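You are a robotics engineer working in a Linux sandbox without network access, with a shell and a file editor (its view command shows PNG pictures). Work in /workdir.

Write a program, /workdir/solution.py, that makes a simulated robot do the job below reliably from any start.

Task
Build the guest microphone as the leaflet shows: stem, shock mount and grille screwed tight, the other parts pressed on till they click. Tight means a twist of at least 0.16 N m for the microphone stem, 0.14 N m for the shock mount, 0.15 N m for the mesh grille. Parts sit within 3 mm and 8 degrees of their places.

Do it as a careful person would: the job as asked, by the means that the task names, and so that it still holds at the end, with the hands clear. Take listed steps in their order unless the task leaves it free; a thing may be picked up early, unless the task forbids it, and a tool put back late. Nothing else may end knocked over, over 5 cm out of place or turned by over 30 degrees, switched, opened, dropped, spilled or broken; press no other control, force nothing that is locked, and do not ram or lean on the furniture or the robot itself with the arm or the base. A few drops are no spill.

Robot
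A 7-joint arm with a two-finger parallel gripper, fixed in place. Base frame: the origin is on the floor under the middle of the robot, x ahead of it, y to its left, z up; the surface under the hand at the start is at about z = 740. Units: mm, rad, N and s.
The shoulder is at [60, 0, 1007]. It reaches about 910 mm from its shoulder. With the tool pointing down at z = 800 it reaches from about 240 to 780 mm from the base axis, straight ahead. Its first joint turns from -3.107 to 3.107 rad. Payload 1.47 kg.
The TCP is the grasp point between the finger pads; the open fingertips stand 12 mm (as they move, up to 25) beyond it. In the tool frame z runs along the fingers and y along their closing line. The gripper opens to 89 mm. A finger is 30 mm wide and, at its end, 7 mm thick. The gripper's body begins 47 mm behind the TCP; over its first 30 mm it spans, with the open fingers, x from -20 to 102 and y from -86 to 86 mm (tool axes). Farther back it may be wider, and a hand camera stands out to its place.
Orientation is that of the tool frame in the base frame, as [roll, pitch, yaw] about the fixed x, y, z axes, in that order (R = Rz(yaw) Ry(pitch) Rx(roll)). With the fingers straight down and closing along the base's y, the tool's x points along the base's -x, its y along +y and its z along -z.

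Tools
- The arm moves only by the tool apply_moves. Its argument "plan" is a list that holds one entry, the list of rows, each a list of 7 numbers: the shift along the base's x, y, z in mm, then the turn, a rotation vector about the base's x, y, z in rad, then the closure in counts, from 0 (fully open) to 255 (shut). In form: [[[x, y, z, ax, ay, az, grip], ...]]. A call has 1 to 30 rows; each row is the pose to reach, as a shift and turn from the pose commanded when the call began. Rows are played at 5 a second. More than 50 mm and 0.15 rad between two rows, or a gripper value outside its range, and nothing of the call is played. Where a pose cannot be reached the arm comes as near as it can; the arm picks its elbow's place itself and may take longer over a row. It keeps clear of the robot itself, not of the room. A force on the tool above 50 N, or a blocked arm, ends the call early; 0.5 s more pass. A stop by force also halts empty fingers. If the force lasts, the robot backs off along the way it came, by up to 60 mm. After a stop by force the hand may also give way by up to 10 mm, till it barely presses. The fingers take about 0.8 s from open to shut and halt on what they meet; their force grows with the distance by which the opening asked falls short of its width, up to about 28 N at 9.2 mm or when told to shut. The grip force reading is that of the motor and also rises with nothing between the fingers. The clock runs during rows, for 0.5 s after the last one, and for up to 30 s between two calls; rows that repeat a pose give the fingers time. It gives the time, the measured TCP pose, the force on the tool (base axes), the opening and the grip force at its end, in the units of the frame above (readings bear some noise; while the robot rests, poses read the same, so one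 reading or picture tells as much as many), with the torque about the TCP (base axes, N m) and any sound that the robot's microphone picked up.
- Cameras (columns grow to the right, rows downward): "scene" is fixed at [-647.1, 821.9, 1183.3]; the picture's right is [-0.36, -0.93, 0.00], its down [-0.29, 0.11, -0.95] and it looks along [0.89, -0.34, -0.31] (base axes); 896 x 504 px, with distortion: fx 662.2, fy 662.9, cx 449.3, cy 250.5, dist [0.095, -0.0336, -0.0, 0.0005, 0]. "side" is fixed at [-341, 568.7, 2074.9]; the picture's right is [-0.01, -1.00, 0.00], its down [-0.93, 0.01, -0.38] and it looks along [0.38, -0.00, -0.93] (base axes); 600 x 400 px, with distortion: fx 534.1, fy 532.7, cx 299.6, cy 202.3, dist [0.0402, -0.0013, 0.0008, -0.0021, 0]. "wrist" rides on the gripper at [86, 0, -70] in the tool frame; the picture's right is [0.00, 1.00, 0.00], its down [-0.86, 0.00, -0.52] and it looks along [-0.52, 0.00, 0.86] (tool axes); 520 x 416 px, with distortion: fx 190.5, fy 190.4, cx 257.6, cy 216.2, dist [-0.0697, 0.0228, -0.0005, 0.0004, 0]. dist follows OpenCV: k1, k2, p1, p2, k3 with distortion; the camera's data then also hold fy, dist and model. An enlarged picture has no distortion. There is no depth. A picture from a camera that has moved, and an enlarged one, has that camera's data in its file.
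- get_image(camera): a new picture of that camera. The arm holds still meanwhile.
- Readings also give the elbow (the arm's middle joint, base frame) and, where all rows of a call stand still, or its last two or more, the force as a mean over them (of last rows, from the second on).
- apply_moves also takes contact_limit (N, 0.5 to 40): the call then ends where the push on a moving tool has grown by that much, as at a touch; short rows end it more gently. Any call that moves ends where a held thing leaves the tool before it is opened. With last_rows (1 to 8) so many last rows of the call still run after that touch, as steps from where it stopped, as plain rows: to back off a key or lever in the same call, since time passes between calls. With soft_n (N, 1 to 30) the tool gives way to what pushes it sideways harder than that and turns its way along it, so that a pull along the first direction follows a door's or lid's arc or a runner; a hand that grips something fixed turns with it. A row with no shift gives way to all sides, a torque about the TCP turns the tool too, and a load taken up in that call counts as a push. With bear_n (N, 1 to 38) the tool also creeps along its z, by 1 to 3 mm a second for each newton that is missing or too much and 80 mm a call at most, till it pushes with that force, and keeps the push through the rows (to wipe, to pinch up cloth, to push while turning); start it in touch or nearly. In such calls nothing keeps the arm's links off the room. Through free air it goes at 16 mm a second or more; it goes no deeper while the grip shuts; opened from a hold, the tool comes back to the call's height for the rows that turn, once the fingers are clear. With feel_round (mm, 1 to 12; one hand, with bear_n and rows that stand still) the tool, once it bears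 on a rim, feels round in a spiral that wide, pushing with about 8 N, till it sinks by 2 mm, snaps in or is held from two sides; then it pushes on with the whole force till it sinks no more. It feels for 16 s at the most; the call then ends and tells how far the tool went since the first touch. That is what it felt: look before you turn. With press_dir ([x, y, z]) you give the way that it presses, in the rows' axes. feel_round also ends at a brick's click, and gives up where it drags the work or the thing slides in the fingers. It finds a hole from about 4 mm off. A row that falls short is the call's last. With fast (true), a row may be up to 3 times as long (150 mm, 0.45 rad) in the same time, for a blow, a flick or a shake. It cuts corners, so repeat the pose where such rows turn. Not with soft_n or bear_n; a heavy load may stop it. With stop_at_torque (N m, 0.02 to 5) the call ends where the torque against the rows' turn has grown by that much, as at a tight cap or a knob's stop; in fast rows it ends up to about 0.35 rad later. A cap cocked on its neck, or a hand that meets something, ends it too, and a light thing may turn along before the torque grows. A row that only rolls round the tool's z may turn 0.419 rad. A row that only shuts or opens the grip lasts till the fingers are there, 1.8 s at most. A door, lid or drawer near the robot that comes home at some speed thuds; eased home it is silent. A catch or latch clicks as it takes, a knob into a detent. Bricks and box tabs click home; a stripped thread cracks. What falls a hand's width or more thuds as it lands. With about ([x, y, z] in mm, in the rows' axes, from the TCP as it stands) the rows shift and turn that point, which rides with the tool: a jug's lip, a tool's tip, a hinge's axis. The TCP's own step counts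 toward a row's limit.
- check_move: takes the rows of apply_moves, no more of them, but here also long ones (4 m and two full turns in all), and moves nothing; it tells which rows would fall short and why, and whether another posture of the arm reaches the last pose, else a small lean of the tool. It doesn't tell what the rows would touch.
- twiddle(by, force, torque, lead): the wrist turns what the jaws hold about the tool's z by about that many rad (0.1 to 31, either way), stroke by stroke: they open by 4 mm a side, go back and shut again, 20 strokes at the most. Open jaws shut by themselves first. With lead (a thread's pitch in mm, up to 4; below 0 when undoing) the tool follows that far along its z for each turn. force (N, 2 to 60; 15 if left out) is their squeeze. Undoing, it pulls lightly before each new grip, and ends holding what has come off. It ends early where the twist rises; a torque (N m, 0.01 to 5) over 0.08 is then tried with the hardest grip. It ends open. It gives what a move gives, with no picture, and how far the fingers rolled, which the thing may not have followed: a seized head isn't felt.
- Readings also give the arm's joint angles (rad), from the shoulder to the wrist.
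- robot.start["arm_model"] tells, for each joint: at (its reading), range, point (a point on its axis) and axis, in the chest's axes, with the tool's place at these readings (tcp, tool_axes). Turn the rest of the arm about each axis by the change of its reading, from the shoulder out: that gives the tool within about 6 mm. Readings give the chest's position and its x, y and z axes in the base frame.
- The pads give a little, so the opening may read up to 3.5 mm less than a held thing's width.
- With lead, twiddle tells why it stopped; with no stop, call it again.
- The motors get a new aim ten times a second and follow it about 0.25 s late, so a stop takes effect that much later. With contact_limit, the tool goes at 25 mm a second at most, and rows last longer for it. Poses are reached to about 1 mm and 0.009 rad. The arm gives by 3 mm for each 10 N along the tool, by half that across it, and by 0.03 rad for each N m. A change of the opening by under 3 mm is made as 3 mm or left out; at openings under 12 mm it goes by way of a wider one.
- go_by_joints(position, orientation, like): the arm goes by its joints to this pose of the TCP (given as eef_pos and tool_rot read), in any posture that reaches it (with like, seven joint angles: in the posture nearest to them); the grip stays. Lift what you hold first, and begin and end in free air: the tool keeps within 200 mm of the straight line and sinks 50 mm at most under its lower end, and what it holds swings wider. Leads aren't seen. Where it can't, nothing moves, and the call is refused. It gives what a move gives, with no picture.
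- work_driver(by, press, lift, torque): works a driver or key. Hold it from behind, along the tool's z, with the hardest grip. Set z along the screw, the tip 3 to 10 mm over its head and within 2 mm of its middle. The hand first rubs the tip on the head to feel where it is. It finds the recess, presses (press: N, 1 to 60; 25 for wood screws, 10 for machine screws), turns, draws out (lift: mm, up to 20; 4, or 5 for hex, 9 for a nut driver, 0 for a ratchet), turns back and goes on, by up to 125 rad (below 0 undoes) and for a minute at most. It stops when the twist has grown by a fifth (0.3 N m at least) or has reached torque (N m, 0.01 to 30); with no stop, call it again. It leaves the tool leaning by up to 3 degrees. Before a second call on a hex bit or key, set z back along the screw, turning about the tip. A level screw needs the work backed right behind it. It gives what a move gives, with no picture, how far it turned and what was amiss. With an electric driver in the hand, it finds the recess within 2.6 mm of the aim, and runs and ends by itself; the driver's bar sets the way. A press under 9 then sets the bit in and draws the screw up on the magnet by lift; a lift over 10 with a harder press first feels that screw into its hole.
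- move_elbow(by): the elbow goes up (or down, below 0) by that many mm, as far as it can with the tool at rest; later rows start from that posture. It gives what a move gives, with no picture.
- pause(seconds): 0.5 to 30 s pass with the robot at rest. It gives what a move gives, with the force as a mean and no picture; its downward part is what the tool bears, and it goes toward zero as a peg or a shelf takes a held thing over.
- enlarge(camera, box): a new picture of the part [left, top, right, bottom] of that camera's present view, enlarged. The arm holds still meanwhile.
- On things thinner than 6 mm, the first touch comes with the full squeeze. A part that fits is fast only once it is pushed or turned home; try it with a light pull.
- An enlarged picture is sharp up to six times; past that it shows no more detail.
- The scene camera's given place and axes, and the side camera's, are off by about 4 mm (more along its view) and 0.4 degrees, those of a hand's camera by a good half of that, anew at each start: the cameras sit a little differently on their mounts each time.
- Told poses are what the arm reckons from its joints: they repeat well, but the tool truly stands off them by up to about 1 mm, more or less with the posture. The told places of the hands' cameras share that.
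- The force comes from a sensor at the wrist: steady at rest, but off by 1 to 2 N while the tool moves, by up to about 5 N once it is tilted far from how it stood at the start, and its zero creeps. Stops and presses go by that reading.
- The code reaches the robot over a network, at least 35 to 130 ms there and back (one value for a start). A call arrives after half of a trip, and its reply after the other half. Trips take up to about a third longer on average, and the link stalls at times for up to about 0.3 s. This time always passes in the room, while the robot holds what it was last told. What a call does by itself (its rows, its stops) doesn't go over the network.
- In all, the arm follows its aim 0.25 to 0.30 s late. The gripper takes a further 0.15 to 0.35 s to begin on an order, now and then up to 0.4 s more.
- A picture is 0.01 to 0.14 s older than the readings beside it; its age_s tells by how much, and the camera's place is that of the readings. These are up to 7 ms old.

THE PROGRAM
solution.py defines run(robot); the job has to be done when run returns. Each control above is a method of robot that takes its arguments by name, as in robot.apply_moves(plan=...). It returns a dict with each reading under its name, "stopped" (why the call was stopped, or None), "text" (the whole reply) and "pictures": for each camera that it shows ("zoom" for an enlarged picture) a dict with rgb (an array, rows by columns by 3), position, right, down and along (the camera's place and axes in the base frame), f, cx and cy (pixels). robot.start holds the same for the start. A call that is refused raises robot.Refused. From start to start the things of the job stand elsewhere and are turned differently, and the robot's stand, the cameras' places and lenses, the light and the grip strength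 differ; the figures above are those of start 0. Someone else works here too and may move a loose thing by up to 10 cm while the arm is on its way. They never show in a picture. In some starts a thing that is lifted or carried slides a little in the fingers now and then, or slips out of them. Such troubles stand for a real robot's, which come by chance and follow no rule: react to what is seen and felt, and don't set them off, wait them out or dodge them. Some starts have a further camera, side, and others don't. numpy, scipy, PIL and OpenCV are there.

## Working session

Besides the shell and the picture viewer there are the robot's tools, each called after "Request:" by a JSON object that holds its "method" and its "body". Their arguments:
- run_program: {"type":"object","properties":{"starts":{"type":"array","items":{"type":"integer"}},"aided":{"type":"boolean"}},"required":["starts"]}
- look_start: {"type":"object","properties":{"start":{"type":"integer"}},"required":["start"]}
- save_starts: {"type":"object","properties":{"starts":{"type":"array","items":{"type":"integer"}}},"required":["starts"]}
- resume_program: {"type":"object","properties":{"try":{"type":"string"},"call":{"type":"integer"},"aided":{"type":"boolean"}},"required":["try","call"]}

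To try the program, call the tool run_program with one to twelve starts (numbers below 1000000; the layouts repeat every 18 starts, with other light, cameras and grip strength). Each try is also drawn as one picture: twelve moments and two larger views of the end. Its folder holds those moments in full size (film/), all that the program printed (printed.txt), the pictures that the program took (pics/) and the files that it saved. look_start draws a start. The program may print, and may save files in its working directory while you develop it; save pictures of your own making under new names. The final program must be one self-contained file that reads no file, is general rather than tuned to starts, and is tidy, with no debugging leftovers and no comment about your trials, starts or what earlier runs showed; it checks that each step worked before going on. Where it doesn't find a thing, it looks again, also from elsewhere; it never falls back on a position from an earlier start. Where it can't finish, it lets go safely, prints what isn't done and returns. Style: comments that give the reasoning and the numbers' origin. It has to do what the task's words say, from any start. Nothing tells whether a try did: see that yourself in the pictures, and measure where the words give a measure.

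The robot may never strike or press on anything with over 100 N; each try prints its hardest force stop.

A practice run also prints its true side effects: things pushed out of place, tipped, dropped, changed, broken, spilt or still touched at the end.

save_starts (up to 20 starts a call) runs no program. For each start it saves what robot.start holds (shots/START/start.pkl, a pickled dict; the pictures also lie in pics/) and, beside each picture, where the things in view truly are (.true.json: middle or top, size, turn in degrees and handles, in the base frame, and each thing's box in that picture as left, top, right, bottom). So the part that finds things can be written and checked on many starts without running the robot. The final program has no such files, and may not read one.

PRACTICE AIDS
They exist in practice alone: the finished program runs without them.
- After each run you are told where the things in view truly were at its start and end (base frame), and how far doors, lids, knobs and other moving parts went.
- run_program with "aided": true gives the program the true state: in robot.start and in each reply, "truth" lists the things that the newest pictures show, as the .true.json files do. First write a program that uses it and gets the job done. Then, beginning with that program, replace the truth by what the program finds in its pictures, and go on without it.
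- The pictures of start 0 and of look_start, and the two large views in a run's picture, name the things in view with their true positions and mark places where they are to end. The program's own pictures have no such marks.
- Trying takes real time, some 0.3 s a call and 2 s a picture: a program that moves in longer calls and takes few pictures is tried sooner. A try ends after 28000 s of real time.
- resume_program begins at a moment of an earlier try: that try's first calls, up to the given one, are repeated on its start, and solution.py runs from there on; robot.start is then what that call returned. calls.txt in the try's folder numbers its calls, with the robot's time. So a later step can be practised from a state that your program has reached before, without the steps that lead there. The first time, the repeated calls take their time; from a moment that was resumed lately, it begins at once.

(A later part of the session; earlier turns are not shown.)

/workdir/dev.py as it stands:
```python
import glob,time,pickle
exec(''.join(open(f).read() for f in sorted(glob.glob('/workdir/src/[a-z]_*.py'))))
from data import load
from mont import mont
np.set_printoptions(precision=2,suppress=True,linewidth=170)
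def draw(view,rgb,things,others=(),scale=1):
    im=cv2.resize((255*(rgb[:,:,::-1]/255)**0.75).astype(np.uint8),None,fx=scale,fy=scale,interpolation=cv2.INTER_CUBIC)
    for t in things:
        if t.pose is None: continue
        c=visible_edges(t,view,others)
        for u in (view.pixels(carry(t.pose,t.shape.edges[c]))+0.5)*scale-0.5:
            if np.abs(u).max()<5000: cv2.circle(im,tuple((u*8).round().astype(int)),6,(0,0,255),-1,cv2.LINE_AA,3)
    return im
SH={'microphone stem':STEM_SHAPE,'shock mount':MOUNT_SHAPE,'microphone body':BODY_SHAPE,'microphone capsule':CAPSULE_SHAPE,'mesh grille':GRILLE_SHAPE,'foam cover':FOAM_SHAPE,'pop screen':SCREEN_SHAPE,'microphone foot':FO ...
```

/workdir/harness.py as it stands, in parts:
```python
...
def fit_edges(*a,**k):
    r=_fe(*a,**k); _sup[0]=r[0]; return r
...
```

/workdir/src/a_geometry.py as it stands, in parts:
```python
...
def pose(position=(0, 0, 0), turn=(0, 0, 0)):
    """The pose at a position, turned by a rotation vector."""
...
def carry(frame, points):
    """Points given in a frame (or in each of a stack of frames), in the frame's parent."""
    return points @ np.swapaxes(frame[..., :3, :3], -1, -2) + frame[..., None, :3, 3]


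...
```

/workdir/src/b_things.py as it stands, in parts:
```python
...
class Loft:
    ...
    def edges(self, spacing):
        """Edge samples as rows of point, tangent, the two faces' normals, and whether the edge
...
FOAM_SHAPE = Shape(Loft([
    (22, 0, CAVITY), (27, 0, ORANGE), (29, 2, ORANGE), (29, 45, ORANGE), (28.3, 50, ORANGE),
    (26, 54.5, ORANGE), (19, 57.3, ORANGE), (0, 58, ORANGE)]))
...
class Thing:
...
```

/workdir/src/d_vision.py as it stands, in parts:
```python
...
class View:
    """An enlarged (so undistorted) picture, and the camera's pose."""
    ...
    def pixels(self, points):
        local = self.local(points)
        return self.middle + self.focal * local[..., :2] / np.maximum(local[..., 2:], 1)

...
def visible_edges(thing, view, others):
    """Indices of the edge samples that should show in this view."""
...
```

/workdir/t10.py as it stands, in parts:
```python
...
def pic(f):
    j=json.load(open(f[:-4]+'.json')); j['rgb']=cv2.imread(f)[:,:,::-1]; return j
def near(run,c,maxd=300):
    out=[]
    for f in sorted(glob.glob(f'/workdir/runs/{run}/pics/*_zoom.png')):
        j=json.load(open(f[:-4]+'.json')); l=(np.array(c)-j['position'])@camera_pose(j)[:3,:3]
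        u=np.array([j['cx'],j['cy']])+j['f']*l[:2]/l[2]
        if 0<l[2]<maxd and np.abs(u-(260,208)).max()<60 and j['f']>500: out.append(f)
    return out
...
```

View /workdir/v/m.jpg

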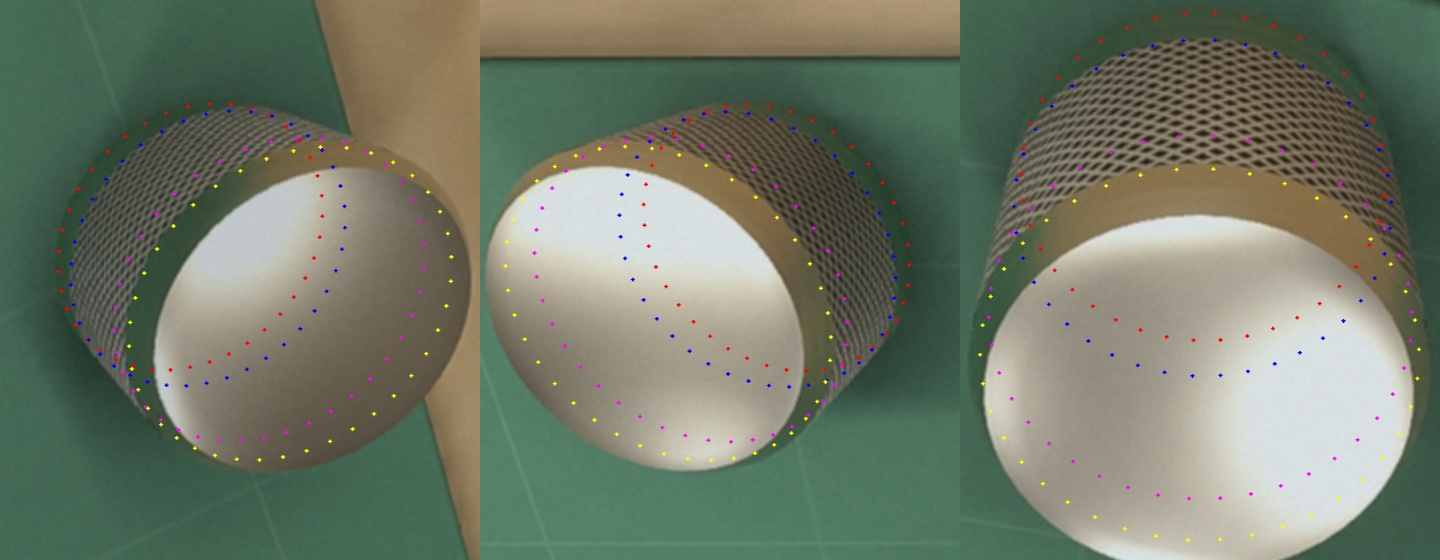

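```bash
cd /workdir; awk '/approach foam/{f=1} f{print} /pic [0-9]+ moved/{if(f&&n++>1) exit}' runs/023_start2/log.txt | sed 's/ q=\[[^]]*\]//' | grep -v "^  #.*enlarge" | cut -c1-210 | head -60; echo; awk '/approach foam/{f=1} f{print}' runs/021_start11/log.txt | sed 's/ q=\[[^]]*\]//' | cut -c1-210 | head -34
```

```text
approach foam cover cpu=83
  #473 t=716.7 n=1 [ 0.    0.    0.    0.    0.    0.   42.98]  -> [309.9, 234.2, 881.4] w=73.6 F=[-0.8, 0.9, 0.0] Mz=0.02  
  #475 t=718.0 n=3 [  1.15  23.91 -15.86  -0.     0.     0.12  42.98]  -> [311.0, 258.9, 865.7] w=73.6 F=[-0.8, 0.7, 0.2] Mz=0.02  
  approach slant=0 lean=1 hold=[-0.    0.   51.23]
  check True 0.62 pic 476 foam cover c=[310.6 257.2 773. ] tilt=0.5 err=[ 0.6 -0.8 -2. ] true tilt=0
  #477 t=719.3 n=3 [  0.01  -1.14 -10.17   0.     0.     0.    42.98]  -> [311.2, 257.6, 854.6] w=73.6 F=[-0.8, 0.4, -0.1] Mz=0.02  
  #478 t=722.1 n=3 [ -0.48  -0.22 -53.06   0.     0.     0.    42.98] {'contact_limit': 3.5} -> [310.3, 256.8, 801.9] w=73.6 F=[-0.4, 0.7, 0.2] Mz=0.02  
  #479 t=723.3 n=3 [ 0.38  0.54 -6.36  0.    0.    0.   42.98] {'contact_limit': 3.5} -> [310.8, 257.8, 796.1] w=73.6 F=[-0.4, 0.5, 0.0] Mz=0.01  
  #480 t=724.5 n=1 [ 0.    0.    0.    0.    0.    0.   97.42]  -> [310.9, 257.8, 796.3] w=55.2 F=[-0.6, 0.4, 0.7] Mz=0.01  
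  #481 t=725.7 n=3 [ 0.    0.   30.    0.    0.    0.   97.42]  -> [310.9, 257.7, 826.0] w=54.3 F=[-0.4, 0.7, 0.0] Mz=0.01  
insert foam cover cpu=83
  #483 t=726.6 n=14 [-53.8  281.66 239.     0.01  -0.01   0.46  97.42]  -> [311.7, 257.8, 837.9] w=54.3 F=[-0.4, 0.6, 0.2] Mz=0.01  stopped in row 2: the held thing left the tool; the commanded pose is now the 
SETBACK in insert: it slipped out of the fingers
SETBACK in advance: it slipped out of the fingers
back_off  cpu=83
  #484 t=727.8 n=1 [ 0.    0.    0.    0.    0.    0.   65.04]  -> [311.5, 257.8, 837.8] w=66.4 F=[-0.8, 0.7, 0.0] Mz=0.01  
  #485 t=730.2 n=3 [ 0.    0.   45.    0.    0.    0.   65.04] {'contact_limit': 10} -> [311.7, 257.6, 883.2] w=66.4 F=[-0.7, 0.5, -0.2] Mz=0.01  
advance foam cover cpu=83
inspect foam cover cpu=83
  #487 t=732.2 n=6 [36.27  0.11 71.55  0.31 -0.34 -0.12 65.04]  -> [347.7, 257.3, 954.1] w=66.4 F=[-1.2, 1.7, -1.0] Mz=-0.12  
  #490 t=735.5 n=12 [-27.97  89.06 -25.64  -0.44   0.16   1.02  65.04]  -> [319.7, 347.3, 929.4] w=66.4 F=[-0.8, 0.6, 0.2] Mz=0.0  
  #493 t=740.5 n=20 [ -89.39 -127.54   -0.94   -0.     -0.      2.1    65.04]  -> [230.4, 219.5, 928.0] w=66.4 F=[-0.2, 0.9, -0.1] Mz=0.01  
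  inspect True 1.14 foam cover c=[308.4 258.2 772.8] tilt=0.5 err=[ 0.4 -0.8 -2.2] true tilt=0
pick foam cover cpu=85
approach foam cover cpu=85
  #495 t=742.8 n=1 [ 0.    0.    0.    0.    0.    0.   42.98]  -> [230.5, 219.6, 928.1] w=73.6 F=[-0.3, 0.9, -0.2] Mz=0.01  
  #497 t=745.1 n=8 [ 78.24  39.29 -62.74  -0.01   0.    -0.61  42.98]  -> [308.9, 258.8, 865.4] w=73.6 F=[-0.5, 0.6, 0.2] Mz=0.01  
  approach slant=0 lean=0 hold=[-0.    0.   51.23]
  check True 0.61 pic 498 foam cover c=[308.8 258.1 772.8] tilt=0.5 err=[ 0.8 -0.9 -2.2] true tilt=0
  #499 t=746.5 n=3 [  0.23  -0.04 -10.06   0.    -0.     0.    42.98]  -> [309.1, 258.3, 855.7] w=73.6 F=[-0.8, 0.6, 0.1] Mz=0.01  
  #500 t=749.2 n=3 [ -0.19   0.05 -54.35  -0.     0.    -0.01  42.98] {'contact_limit': 3.5} -> [308.6, 258.5, 801.1] w=73.6 F=[-0.5, 0.6, -0.2] Mz=0.01  
  #501 t=750.5 n=3 [ 0.29 -0.2  -5.75 -0.    0.    0.   42.98] {'contact_limit': 3.5} -> [308.4, 259.1, 794.7] w=73.6 F=[-1.2, 1.1, -0.1] Mz=0.02  
  #502 t=751.7 n=1 [ 0.    0.    0.    0.    0.    0.   97.42]  -> [308.8, 258.6, 795.9] w=55.2 F=[-0.9, 0.8, 0.6] Mz=0.01  
  #503 t=752.9 n=3 [ 0.    0.   30.    0.    0.    0.   97.42]  -> [309.2, 258.6, 825.6] w=54.9 F=[-0.6, 0.7, -0.2] Mz=0.01  
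insert foam cover cpu=85
  #505 t=755.6 n=14 [-51.79 280.57 239.19   0.    -0.     0.21  97.42]  -> [318.3, 417.3, 987.7] w=54.9 F=[0.1, 0.8, 0.3] Mz=0.01  stopped in row 10: the held thing left the tool; the commanded pose is now the 
SETBACK in insert: it slipped out of the fingers
SETBACK in advance: it slipped out of the fingers
back_off  cpu=85
  TRUTH foam cover [318.0, 417.0, 967.0] -> [318.0, 417.0, 775.0] tilt 0 at #506
  #506 t=756.8 n=1 [ 0.    0.    0.    0.    0.    0.   63.32]  -> [318.6, 417.1, 987.8] w=66.9 F=[-0.6, 0.8, 0.0] Mz=0.01 thud 
  #507 t=759.2 n=3 [ 0.    0.   45.    0.    0.    0.   63.32] {'contact_limit': 10} -> [318.3, 416.5, 1033.1] w=66.9 F=[-0.7, 0.8, 0.2] Mz=0.01  
advance foam cover cpu=85
inspect foam cover cpu=85
  #509 t=761.3 n=6 [  -4.72 -146.66    9.72    0.37   -0.27   -0.02   63.32]  -> [313.1, 270.7, 1043.0] w=66.9 F=[-1.3, 1.8, -0.5] Mz=-0.12  
  #512 t=764.0 n=8 [ 24.77 156.88  28.34  -0.28   0.36  -0.51  63.32]  -> [338.2, 427.6, 1071.2] w=66.9 F=[-0.2, 0.7, -0.1] Mz=0.01  
  #515 t=768.2 n=16 [-30.56   9.1    0.14   0.     0.     1.57  63.32]  -> [307.5, 436.8, 1071.1] w=66.9 F=[-0.4, 0.7, 0.0] Mz=0.01  
  inspect True 1.37 foam cover c=[318.7 416.9 773.9] tilt=6.0 err=[ 0.7 -0.1 -1.1] true tilt=0
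pick foam cover cpu=87
approach foam cover cpu=87
  #517 t=770.6 n=1 [ 0.    0.    0.    0.    0.    0.   42.98]  -> [307.5, 436.8, 1071.1] w=73.6 F=[-0.3, 0.7, -0.1] Mz=0.01  
  #519 t=772.8 n=7 [  10.25  -29.54 -205.08    0.1    -0.03    0.36   42.98]  -> [318.2, 407.0, 865.9] w=73.6 F=[-0.8, 0.6, 0.0] Mz=0.0  
  approach slant=0 lean=6 hold=[-0.    0.   51.23]
  check True 0.49 pic 520 foam cover c=[318.5 417.8 773.9] tilt=5.9 err=[ 0.5  0.8 -1.1] true tilt=0
  #521 t=774.1 n=3 [-0.52  2.33 -9.86  0.    0.    0.01 42.98]  -> [317.5, 409.6, 855.7] w=73.6 F=[-0.7, 0.7, -0.1] Mz=0.0  
  #522 t=776.9 n=3 [  0.72   5.29 -53.37  -0.    -0.    -0.    42.98] {'contact_limit': 3.5} -> [318.3, 414.8, 802.3] w=73.6 F=[-0.3, 0.7, -0.2] Mz=0.0  
  #523 t=778.1 n=3 [-0.02  0.7  -5.94  0.    0.   -0.   42.98] {'contact_limit': 3.5} -> [318.3, 415.1, 796.5] w=73.6 F=[-0.9, 0.8, -0.2] Mz=0.0  
  #524 t=779.3 n=1 [ 0.    0.    0.    0.    0.    0.   97.42]  -> [318.3, 415.0, 796.7] w=55.2 F=[-1.1, 0.6, 0.5] Mz=0.0  
  #525 t=780.5 n=3 [ 0.    0.   30.    0.    0.    0.   97.42]  -> [317.8, 415.1, 827.0] w=54.9 F=[-0.7, 1.1, -0.1] Mz=-0.01  
insert foam cover cpu=87

approach foam cover cpu=34
  #403 t=523.2 n=1 [ 0.    0.    0.    0.    0.    0.   42.98]  -> [312.5, -184.8, 889.2] w=73.5 F=[0.0, -0.3, 0.4] Mz=0.01  
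  #405 t=524.8 n=4 [ 90.     9.59 -23.27  -0.     0.     0.05  42.98]  -> [402.6, -175.1, 866.3] w=73.5 F=[-0.4, -0.4, 0.2] Mz=0.0  
  approach slant=0 lean=0 hold=[-0.    0.   51.23]
  check True 0.75 pic 406 foam cover c=[ 402.2 -174.8  773.3] tilt=0.3 err=[ 1.2 -0.8 -1.7] true tilt=0
  #407 t=526.1 n=3 [ -0.55  -0.16 -10.37   0.01  -0.01   0.01  42.98]  -> [401.8, -175.7, 855.8] w=73.5 F=[-0.4, -0.4, 0.3] Mz=0.02  
  #408 t=528.9 n=3 [  0.32   0.72 -53.87   0.     0.    -0.    42.98] {'contact_limit': 3.5} -> [401.6, -174.8, 801.4] w=73.5 F=[-0.1, -0.5, 0.4] Mz=0.01  
  #409 t=530.1 n=3 [ 0.53 -0.15 -5.47  0.    0.   -0.   42.98] {'contact_limit': 3.5} -> [402.5, -174.4, 796.3] w=73.5 F=[-0.3, -0.4, 0.4] Mz=0.02  
  #410 t=531.7 n=1 [ 0.    0.    0.    0.    0.    0.   97.42]  -> [402.6, -174.5, 796.5] w=55.3 F=[-0.5, -0.5, 1.0] Mz=0.01  
  #411 t=532.9 n=3 [ 0.    0.   30.    0.    0.    0.   97.42]  -> [402.3, -174.4, 826.6] w=54.7 F=[-0.4, -0.5, 0.0] Mz=0.0  
insert foam cover cpu=34
  #413 t=536.3 n=13 [ 64.93 226.07 238.2   -0.01   0.     0.6   97.42]  -> [467.5, 51.6, 1065.1] w=54.7 F=[0.0, -0.4, 0.2] Mz=0.01  
  check True 0.72 pic 415 microphone foot c=[467.5  80.  763. ] tilt=0.0 err=[0.5 0.  0. ] true tilt=0 yaw=-90.0/-90.0
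  hold True 0.69 pic 414 moved [-2.09  0.19  0.85 -0.02 -2.21  0.  ] foam cover c=[ 466.7   51.8 1041.1] tilt=2.2 err=[ 0.7  0.8 -2.9] true tilt=1
  check True 0.50 pic 414 mesh grille c=[467.8  51.6 944.5] tilt=0.0 err=[ 0.8 -0.4 -0.5] true tilt=0
  #417 t=537.8 n=3 [  0.32   0.15 -32.41  -0.02  -0.04  -0.01  97.42]  -> [467.4, 51.6, 1032.8] w=54.7 F=[-0.2, -0.2, 0.7] Mz=0.02  
  hold True 0.67 pic 418 moved [-0.45  0.18  1.42 -0.02 -0.34 -0.  ] foam cover c=[ 467.1   51.4 1007.3] tilt=0.5 err=[ 0.1  0.4 -3.7] true tilt=2
  check True 0.52 pic 418 mesh grille c=[468.1  51.6 944.5] tilt=0.0 err=[ 1.1 -0.4 -0.5] true tilt=0
  #419 t=539.1 n=3 [ 0.84  0.27 -7.67 -0.   -0.01  0.   97.42]  -> [468.7, 52.2, 1025.0] w=54.7 F=[0.1, 0.1, 0.3] Mz=0.02  
  #420 t=540.3 n=3 [-0.46 -0.33  0.13  0.   -0.    0.   97.42]  -> [467.7, 51.5, 1024.8] w=54.7 F=[0.1, -0.2, 0.1] Mz=0.01  
  #421 t=542.7 n=30 [  0.54   0.37 -48.17  -0.     0.     0.    97.42] {'contact_limit': 3.5} -> [468.4, 51.7, 1010.7] w=55.3 F=[0.0, -0.3, 2.3] Mz=0.02  stopped in row 10: the held thing left the tool; the com
SETBACK in insert: it slipped out of the fingers
SETBACK in advance: it slipped out of the fingers
back_off  cpu=34
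  #422 t=543.9 n=1 [ 0.    0.    0.    0.    0.    0.   62.17]  -> [468.4, 51.6, 1010.6] w=67.3 F=[0.0, -0.2, 0.4] Mz=0.02  
  #423 t=547.3 n=4 [-3.39  1.14 69.91  0.    0.    0.   62.17] {'contact_limit': 10} -> [465.2, 52.5, 1080.4] w=67.3 F=[-0.3, -0.1, 0.1] Mz=0.01  
advance foam cover cpu=34
inspect foam cover cpu=34
  #425 t=548.6 n=3 [ 21.92 -12.91  11.73   0.02   0.05  -0.13  62.17]  -> [486.8, 40.0, 1091.8] w=67.3 F=[-0.4, -0.2, -0.1] Mz=0.02  
  #428 t=550.9 n=7 [-55.86  92.62   7.42   0.     0.     0.52  62.17]  -> [430.6, 132.7, 1099.6] w=67.3 F=[0.0, -0.4, 0.3] Mz=0.01  
  #431 t=553.9 n=11 [-52.82 -90.06  -0.62  -0.    -0.    -1.05  62.17]  -> [378.1, 42.5, 1099.3] w=67.3 F=[-0.3, -0.3, -0.1] Mz=0.01  
  inspect False 0.66 foam cover c=[468.4  51.5 985.2] tilt=0.4 err=[ 2.4  0.5 30.2] true tilt=0
survey  cpu=35
  #434 t=557.4 n=11 [-10.1  207.5  -39.3   -0.11  -0.18   1.04  62.17]  -> [368.0, 250.3, 1059.3] w=67.3 F=[-0.1, -0.2, 0.3] Mz=0.03  
```

```bash
cd /workdir; cat > t11.py <<'E'
from t10 import *
ims=[]
for run,c in (('023_start2',(310.3,258,775)),('021_start11',(401.8,-174.5,775))):
    fs=near(run,c)[:4]; print(fs)
    ps=[pic(f) for f in fs]
    for p in ps[:1]+ps[-1:]:
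        v=View(p)
        t=Thing('g',FOAM_SHAPE,pose=pose(np.array(c)-FOAM_SHAPE.centre))
        print(fit_edges(t,[v],(3,3,5,.0,.0,.0))[0],t.centre)
        im=cv2.resize(p['rgb'][:,:,::-1],None,fx=2,fy=2,interpolation=cv2.INTER_CUBIC)
        im=(255*(im/255)**.75).astype(np.uint8)
        for u in (v.pixels(carry(t.pose,t.shape.edges[visible_edges(t,v,[])]))+.5)*2-.5: cv2.circle(im,tuple((u*8).round().astype(int)),10,(255,0,0),-1,cv2.LINE_AA,3)
        u=(v.pixels(t.centre)*2).astype(int); ims.append(cv2.resize(im[max(0,u[1]-330):u[1]+330,max(0,u[0]-300):u[0]+300],(400,440)))
cv2.imwrite('v/m.jpg',np.hstack(ims))
E
python t11.py; cat t6.py | head -50; echo ------; cat t8.py
```

```text
['/workdir/runs/023_start2/pics/512_zoom.png', '/workdir/runs/023_start2/pics/515_zoom.png', '/workdir/runs/023_start2/pics/519_zoom.png', '/workdir/runs/023_start2/pics/523_zoom.png']
0.5469786279521167 [309.98 258.93 772.98]
0.6413747029775663 [310.73 255.2  773.33]
['/workdir/runs/021_start11/pics/438_zoom.png', '/workdir/runs/021_start11/pics/441_zoom.png', '/workdir/runs/021_start11/pics/444_zoom.png', '/workdir/runs/021_start11/pics/448_zoom.png']
0.7463212180619698 [ 403.49 -172.84  775.33]
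0.751320011671356 [ 403.93 -173.71  775.73]
# offline: close-view hypothesis test
from dev import *
import sys
D=load(); C=pickle.load(open('cal.pkl','rb')); PO=pickle.load(open('poses.pkl','rb'))
rng=np.random.default_rng(1)
for n in list(D)[int(sys.argv[1])::2]:
    d=D[n]; tr=d['shots'][-1]['truth']; t0=time.time()
    W=[View(s['pic']) for s in d['shots'] if s['tag']=='wide']
    tint=np.median(np.concatenate([v.tones[v.green] for v in W]),0)
    room=Room(); b=tr['green work board']; room.board.pose=pose((*b['centre'][:2],740),UP*np.radians(b['yaw']))
    out=f'{n}'
    for p in room.parts:
        V=[View(s['pic'],tint) for s in d['shots'] if s['tag']==p.name]
        if not V or (n,p.name) not in PO: continue
        for v in V: v.frame=v.frame@C[n]
        t=tr[p.name]; S=Search(p,V,room); G=S.guesses([np.array(t['centre'])+rng.normal(size=3)*3],grid(*[[-7,0,7]]*2,[0]))
        R=sorted([S.best([g]) for g in G],key=lambda r:-r[0]); R=[r for r in R if r[1] is not None]
        if not R: out+=f' {p.name[-5:]} NONE'; continue
        p.pose=R[0][1]; e=length(p.centre-t['centre'])
        A=lambda P,Q:np.degrees(np.arccos(np.clip(axis_of(P)@axis_of(Q),-1,1)))
        ang=A(p.pose,PO[n,p.name]); alt=[r[0] for r in R if A(r[1],p.pose)>8]
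        out+=f" |{'BAD' if e>2.5 or ang>3.5 else ''} {p.name[-4:]} {R[0][0]:.2f}/{alt[0] if alt else 0:.2f} {e:.1f} {ang:.0f}"
        p.pose=None
    print(out,round(time.time()-t0),flush=True)
------
# offline planner test on true poses
from dev import *
import sys
D=load(); PO=pickle.load(open('poses.pkl','rb'))
class R:
    Refused=Exception
    def check_move(s,plan): return {'text':''}
for n in list(D)[int(sys.argv[1])::2]:
    d=D[n]; tr=d['shots'][-1]['truth']; r=R(); r.start=d['start']; B=Builder(r); room=B.room; arm=B.arm
    b=tr['green work board']; room.board.pose=pose((*b['centre'][:2],740),UP*np.radians(b['yaw']))
    room.foot.pose=room.board.pose@pose((0,40,6))
    for p in room.parts: p.pose=PO.get((n,p.name))
    room.holder.pose=room.parts[-1].pose
    l=tr.get('guest microphone leaflet')
    if l: room.leaflet.pose=pose((*l['centre'][:2],740),UP*np.radians(l['yaw']))@pose((0,-96,0))
    def glide(*legs):
        arm.tool=legs[-1][-1]; arm.joints=arm.kinematics.solve(arm.tool[None])[0][0]
    arm.glide=glide; arm.set_opening=lambda o:setattr(arm,'opening',o)
    out=f'{n}'
    for p in room.parts:
        if p.pose is not None:
            t0=time.time()
            try:
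                g,h,w=B.approach(p); S=B.seat_paths(p,h,w)
                arm.held,arm.hold=p,h; arm.opening=w; glide([shifted(g,UP*30)])
                ok=arm.go_to_first(S if len(S) else B.parking_paths(p,h,w)) is not None
                out+=f" | {p.name[-4:]} {np.degrees(np.arctan2(h[0,2],-h[2,2])):.0f}/{180-np.degrees(tilt_of(g)):.0f} w{arm.opening:.0f} {len(S)}{'' if ok else ' NOWAY'} {time.time()-t0:.0f}s"
            except Setback as e: out+=f' | {p.name[-4:]} FAIL {time.time()-t0:.0f}s'
        arm.held=None; room.built.append(p); room.follow_foot(); glide([pose(place_of(p.pose)*[1,1,0]+UP*1060,UP*(np.arctan2(*p.pose[1::-1,3])+np.pi))@HAND_DOWN])
    print(out,flush=True)
```

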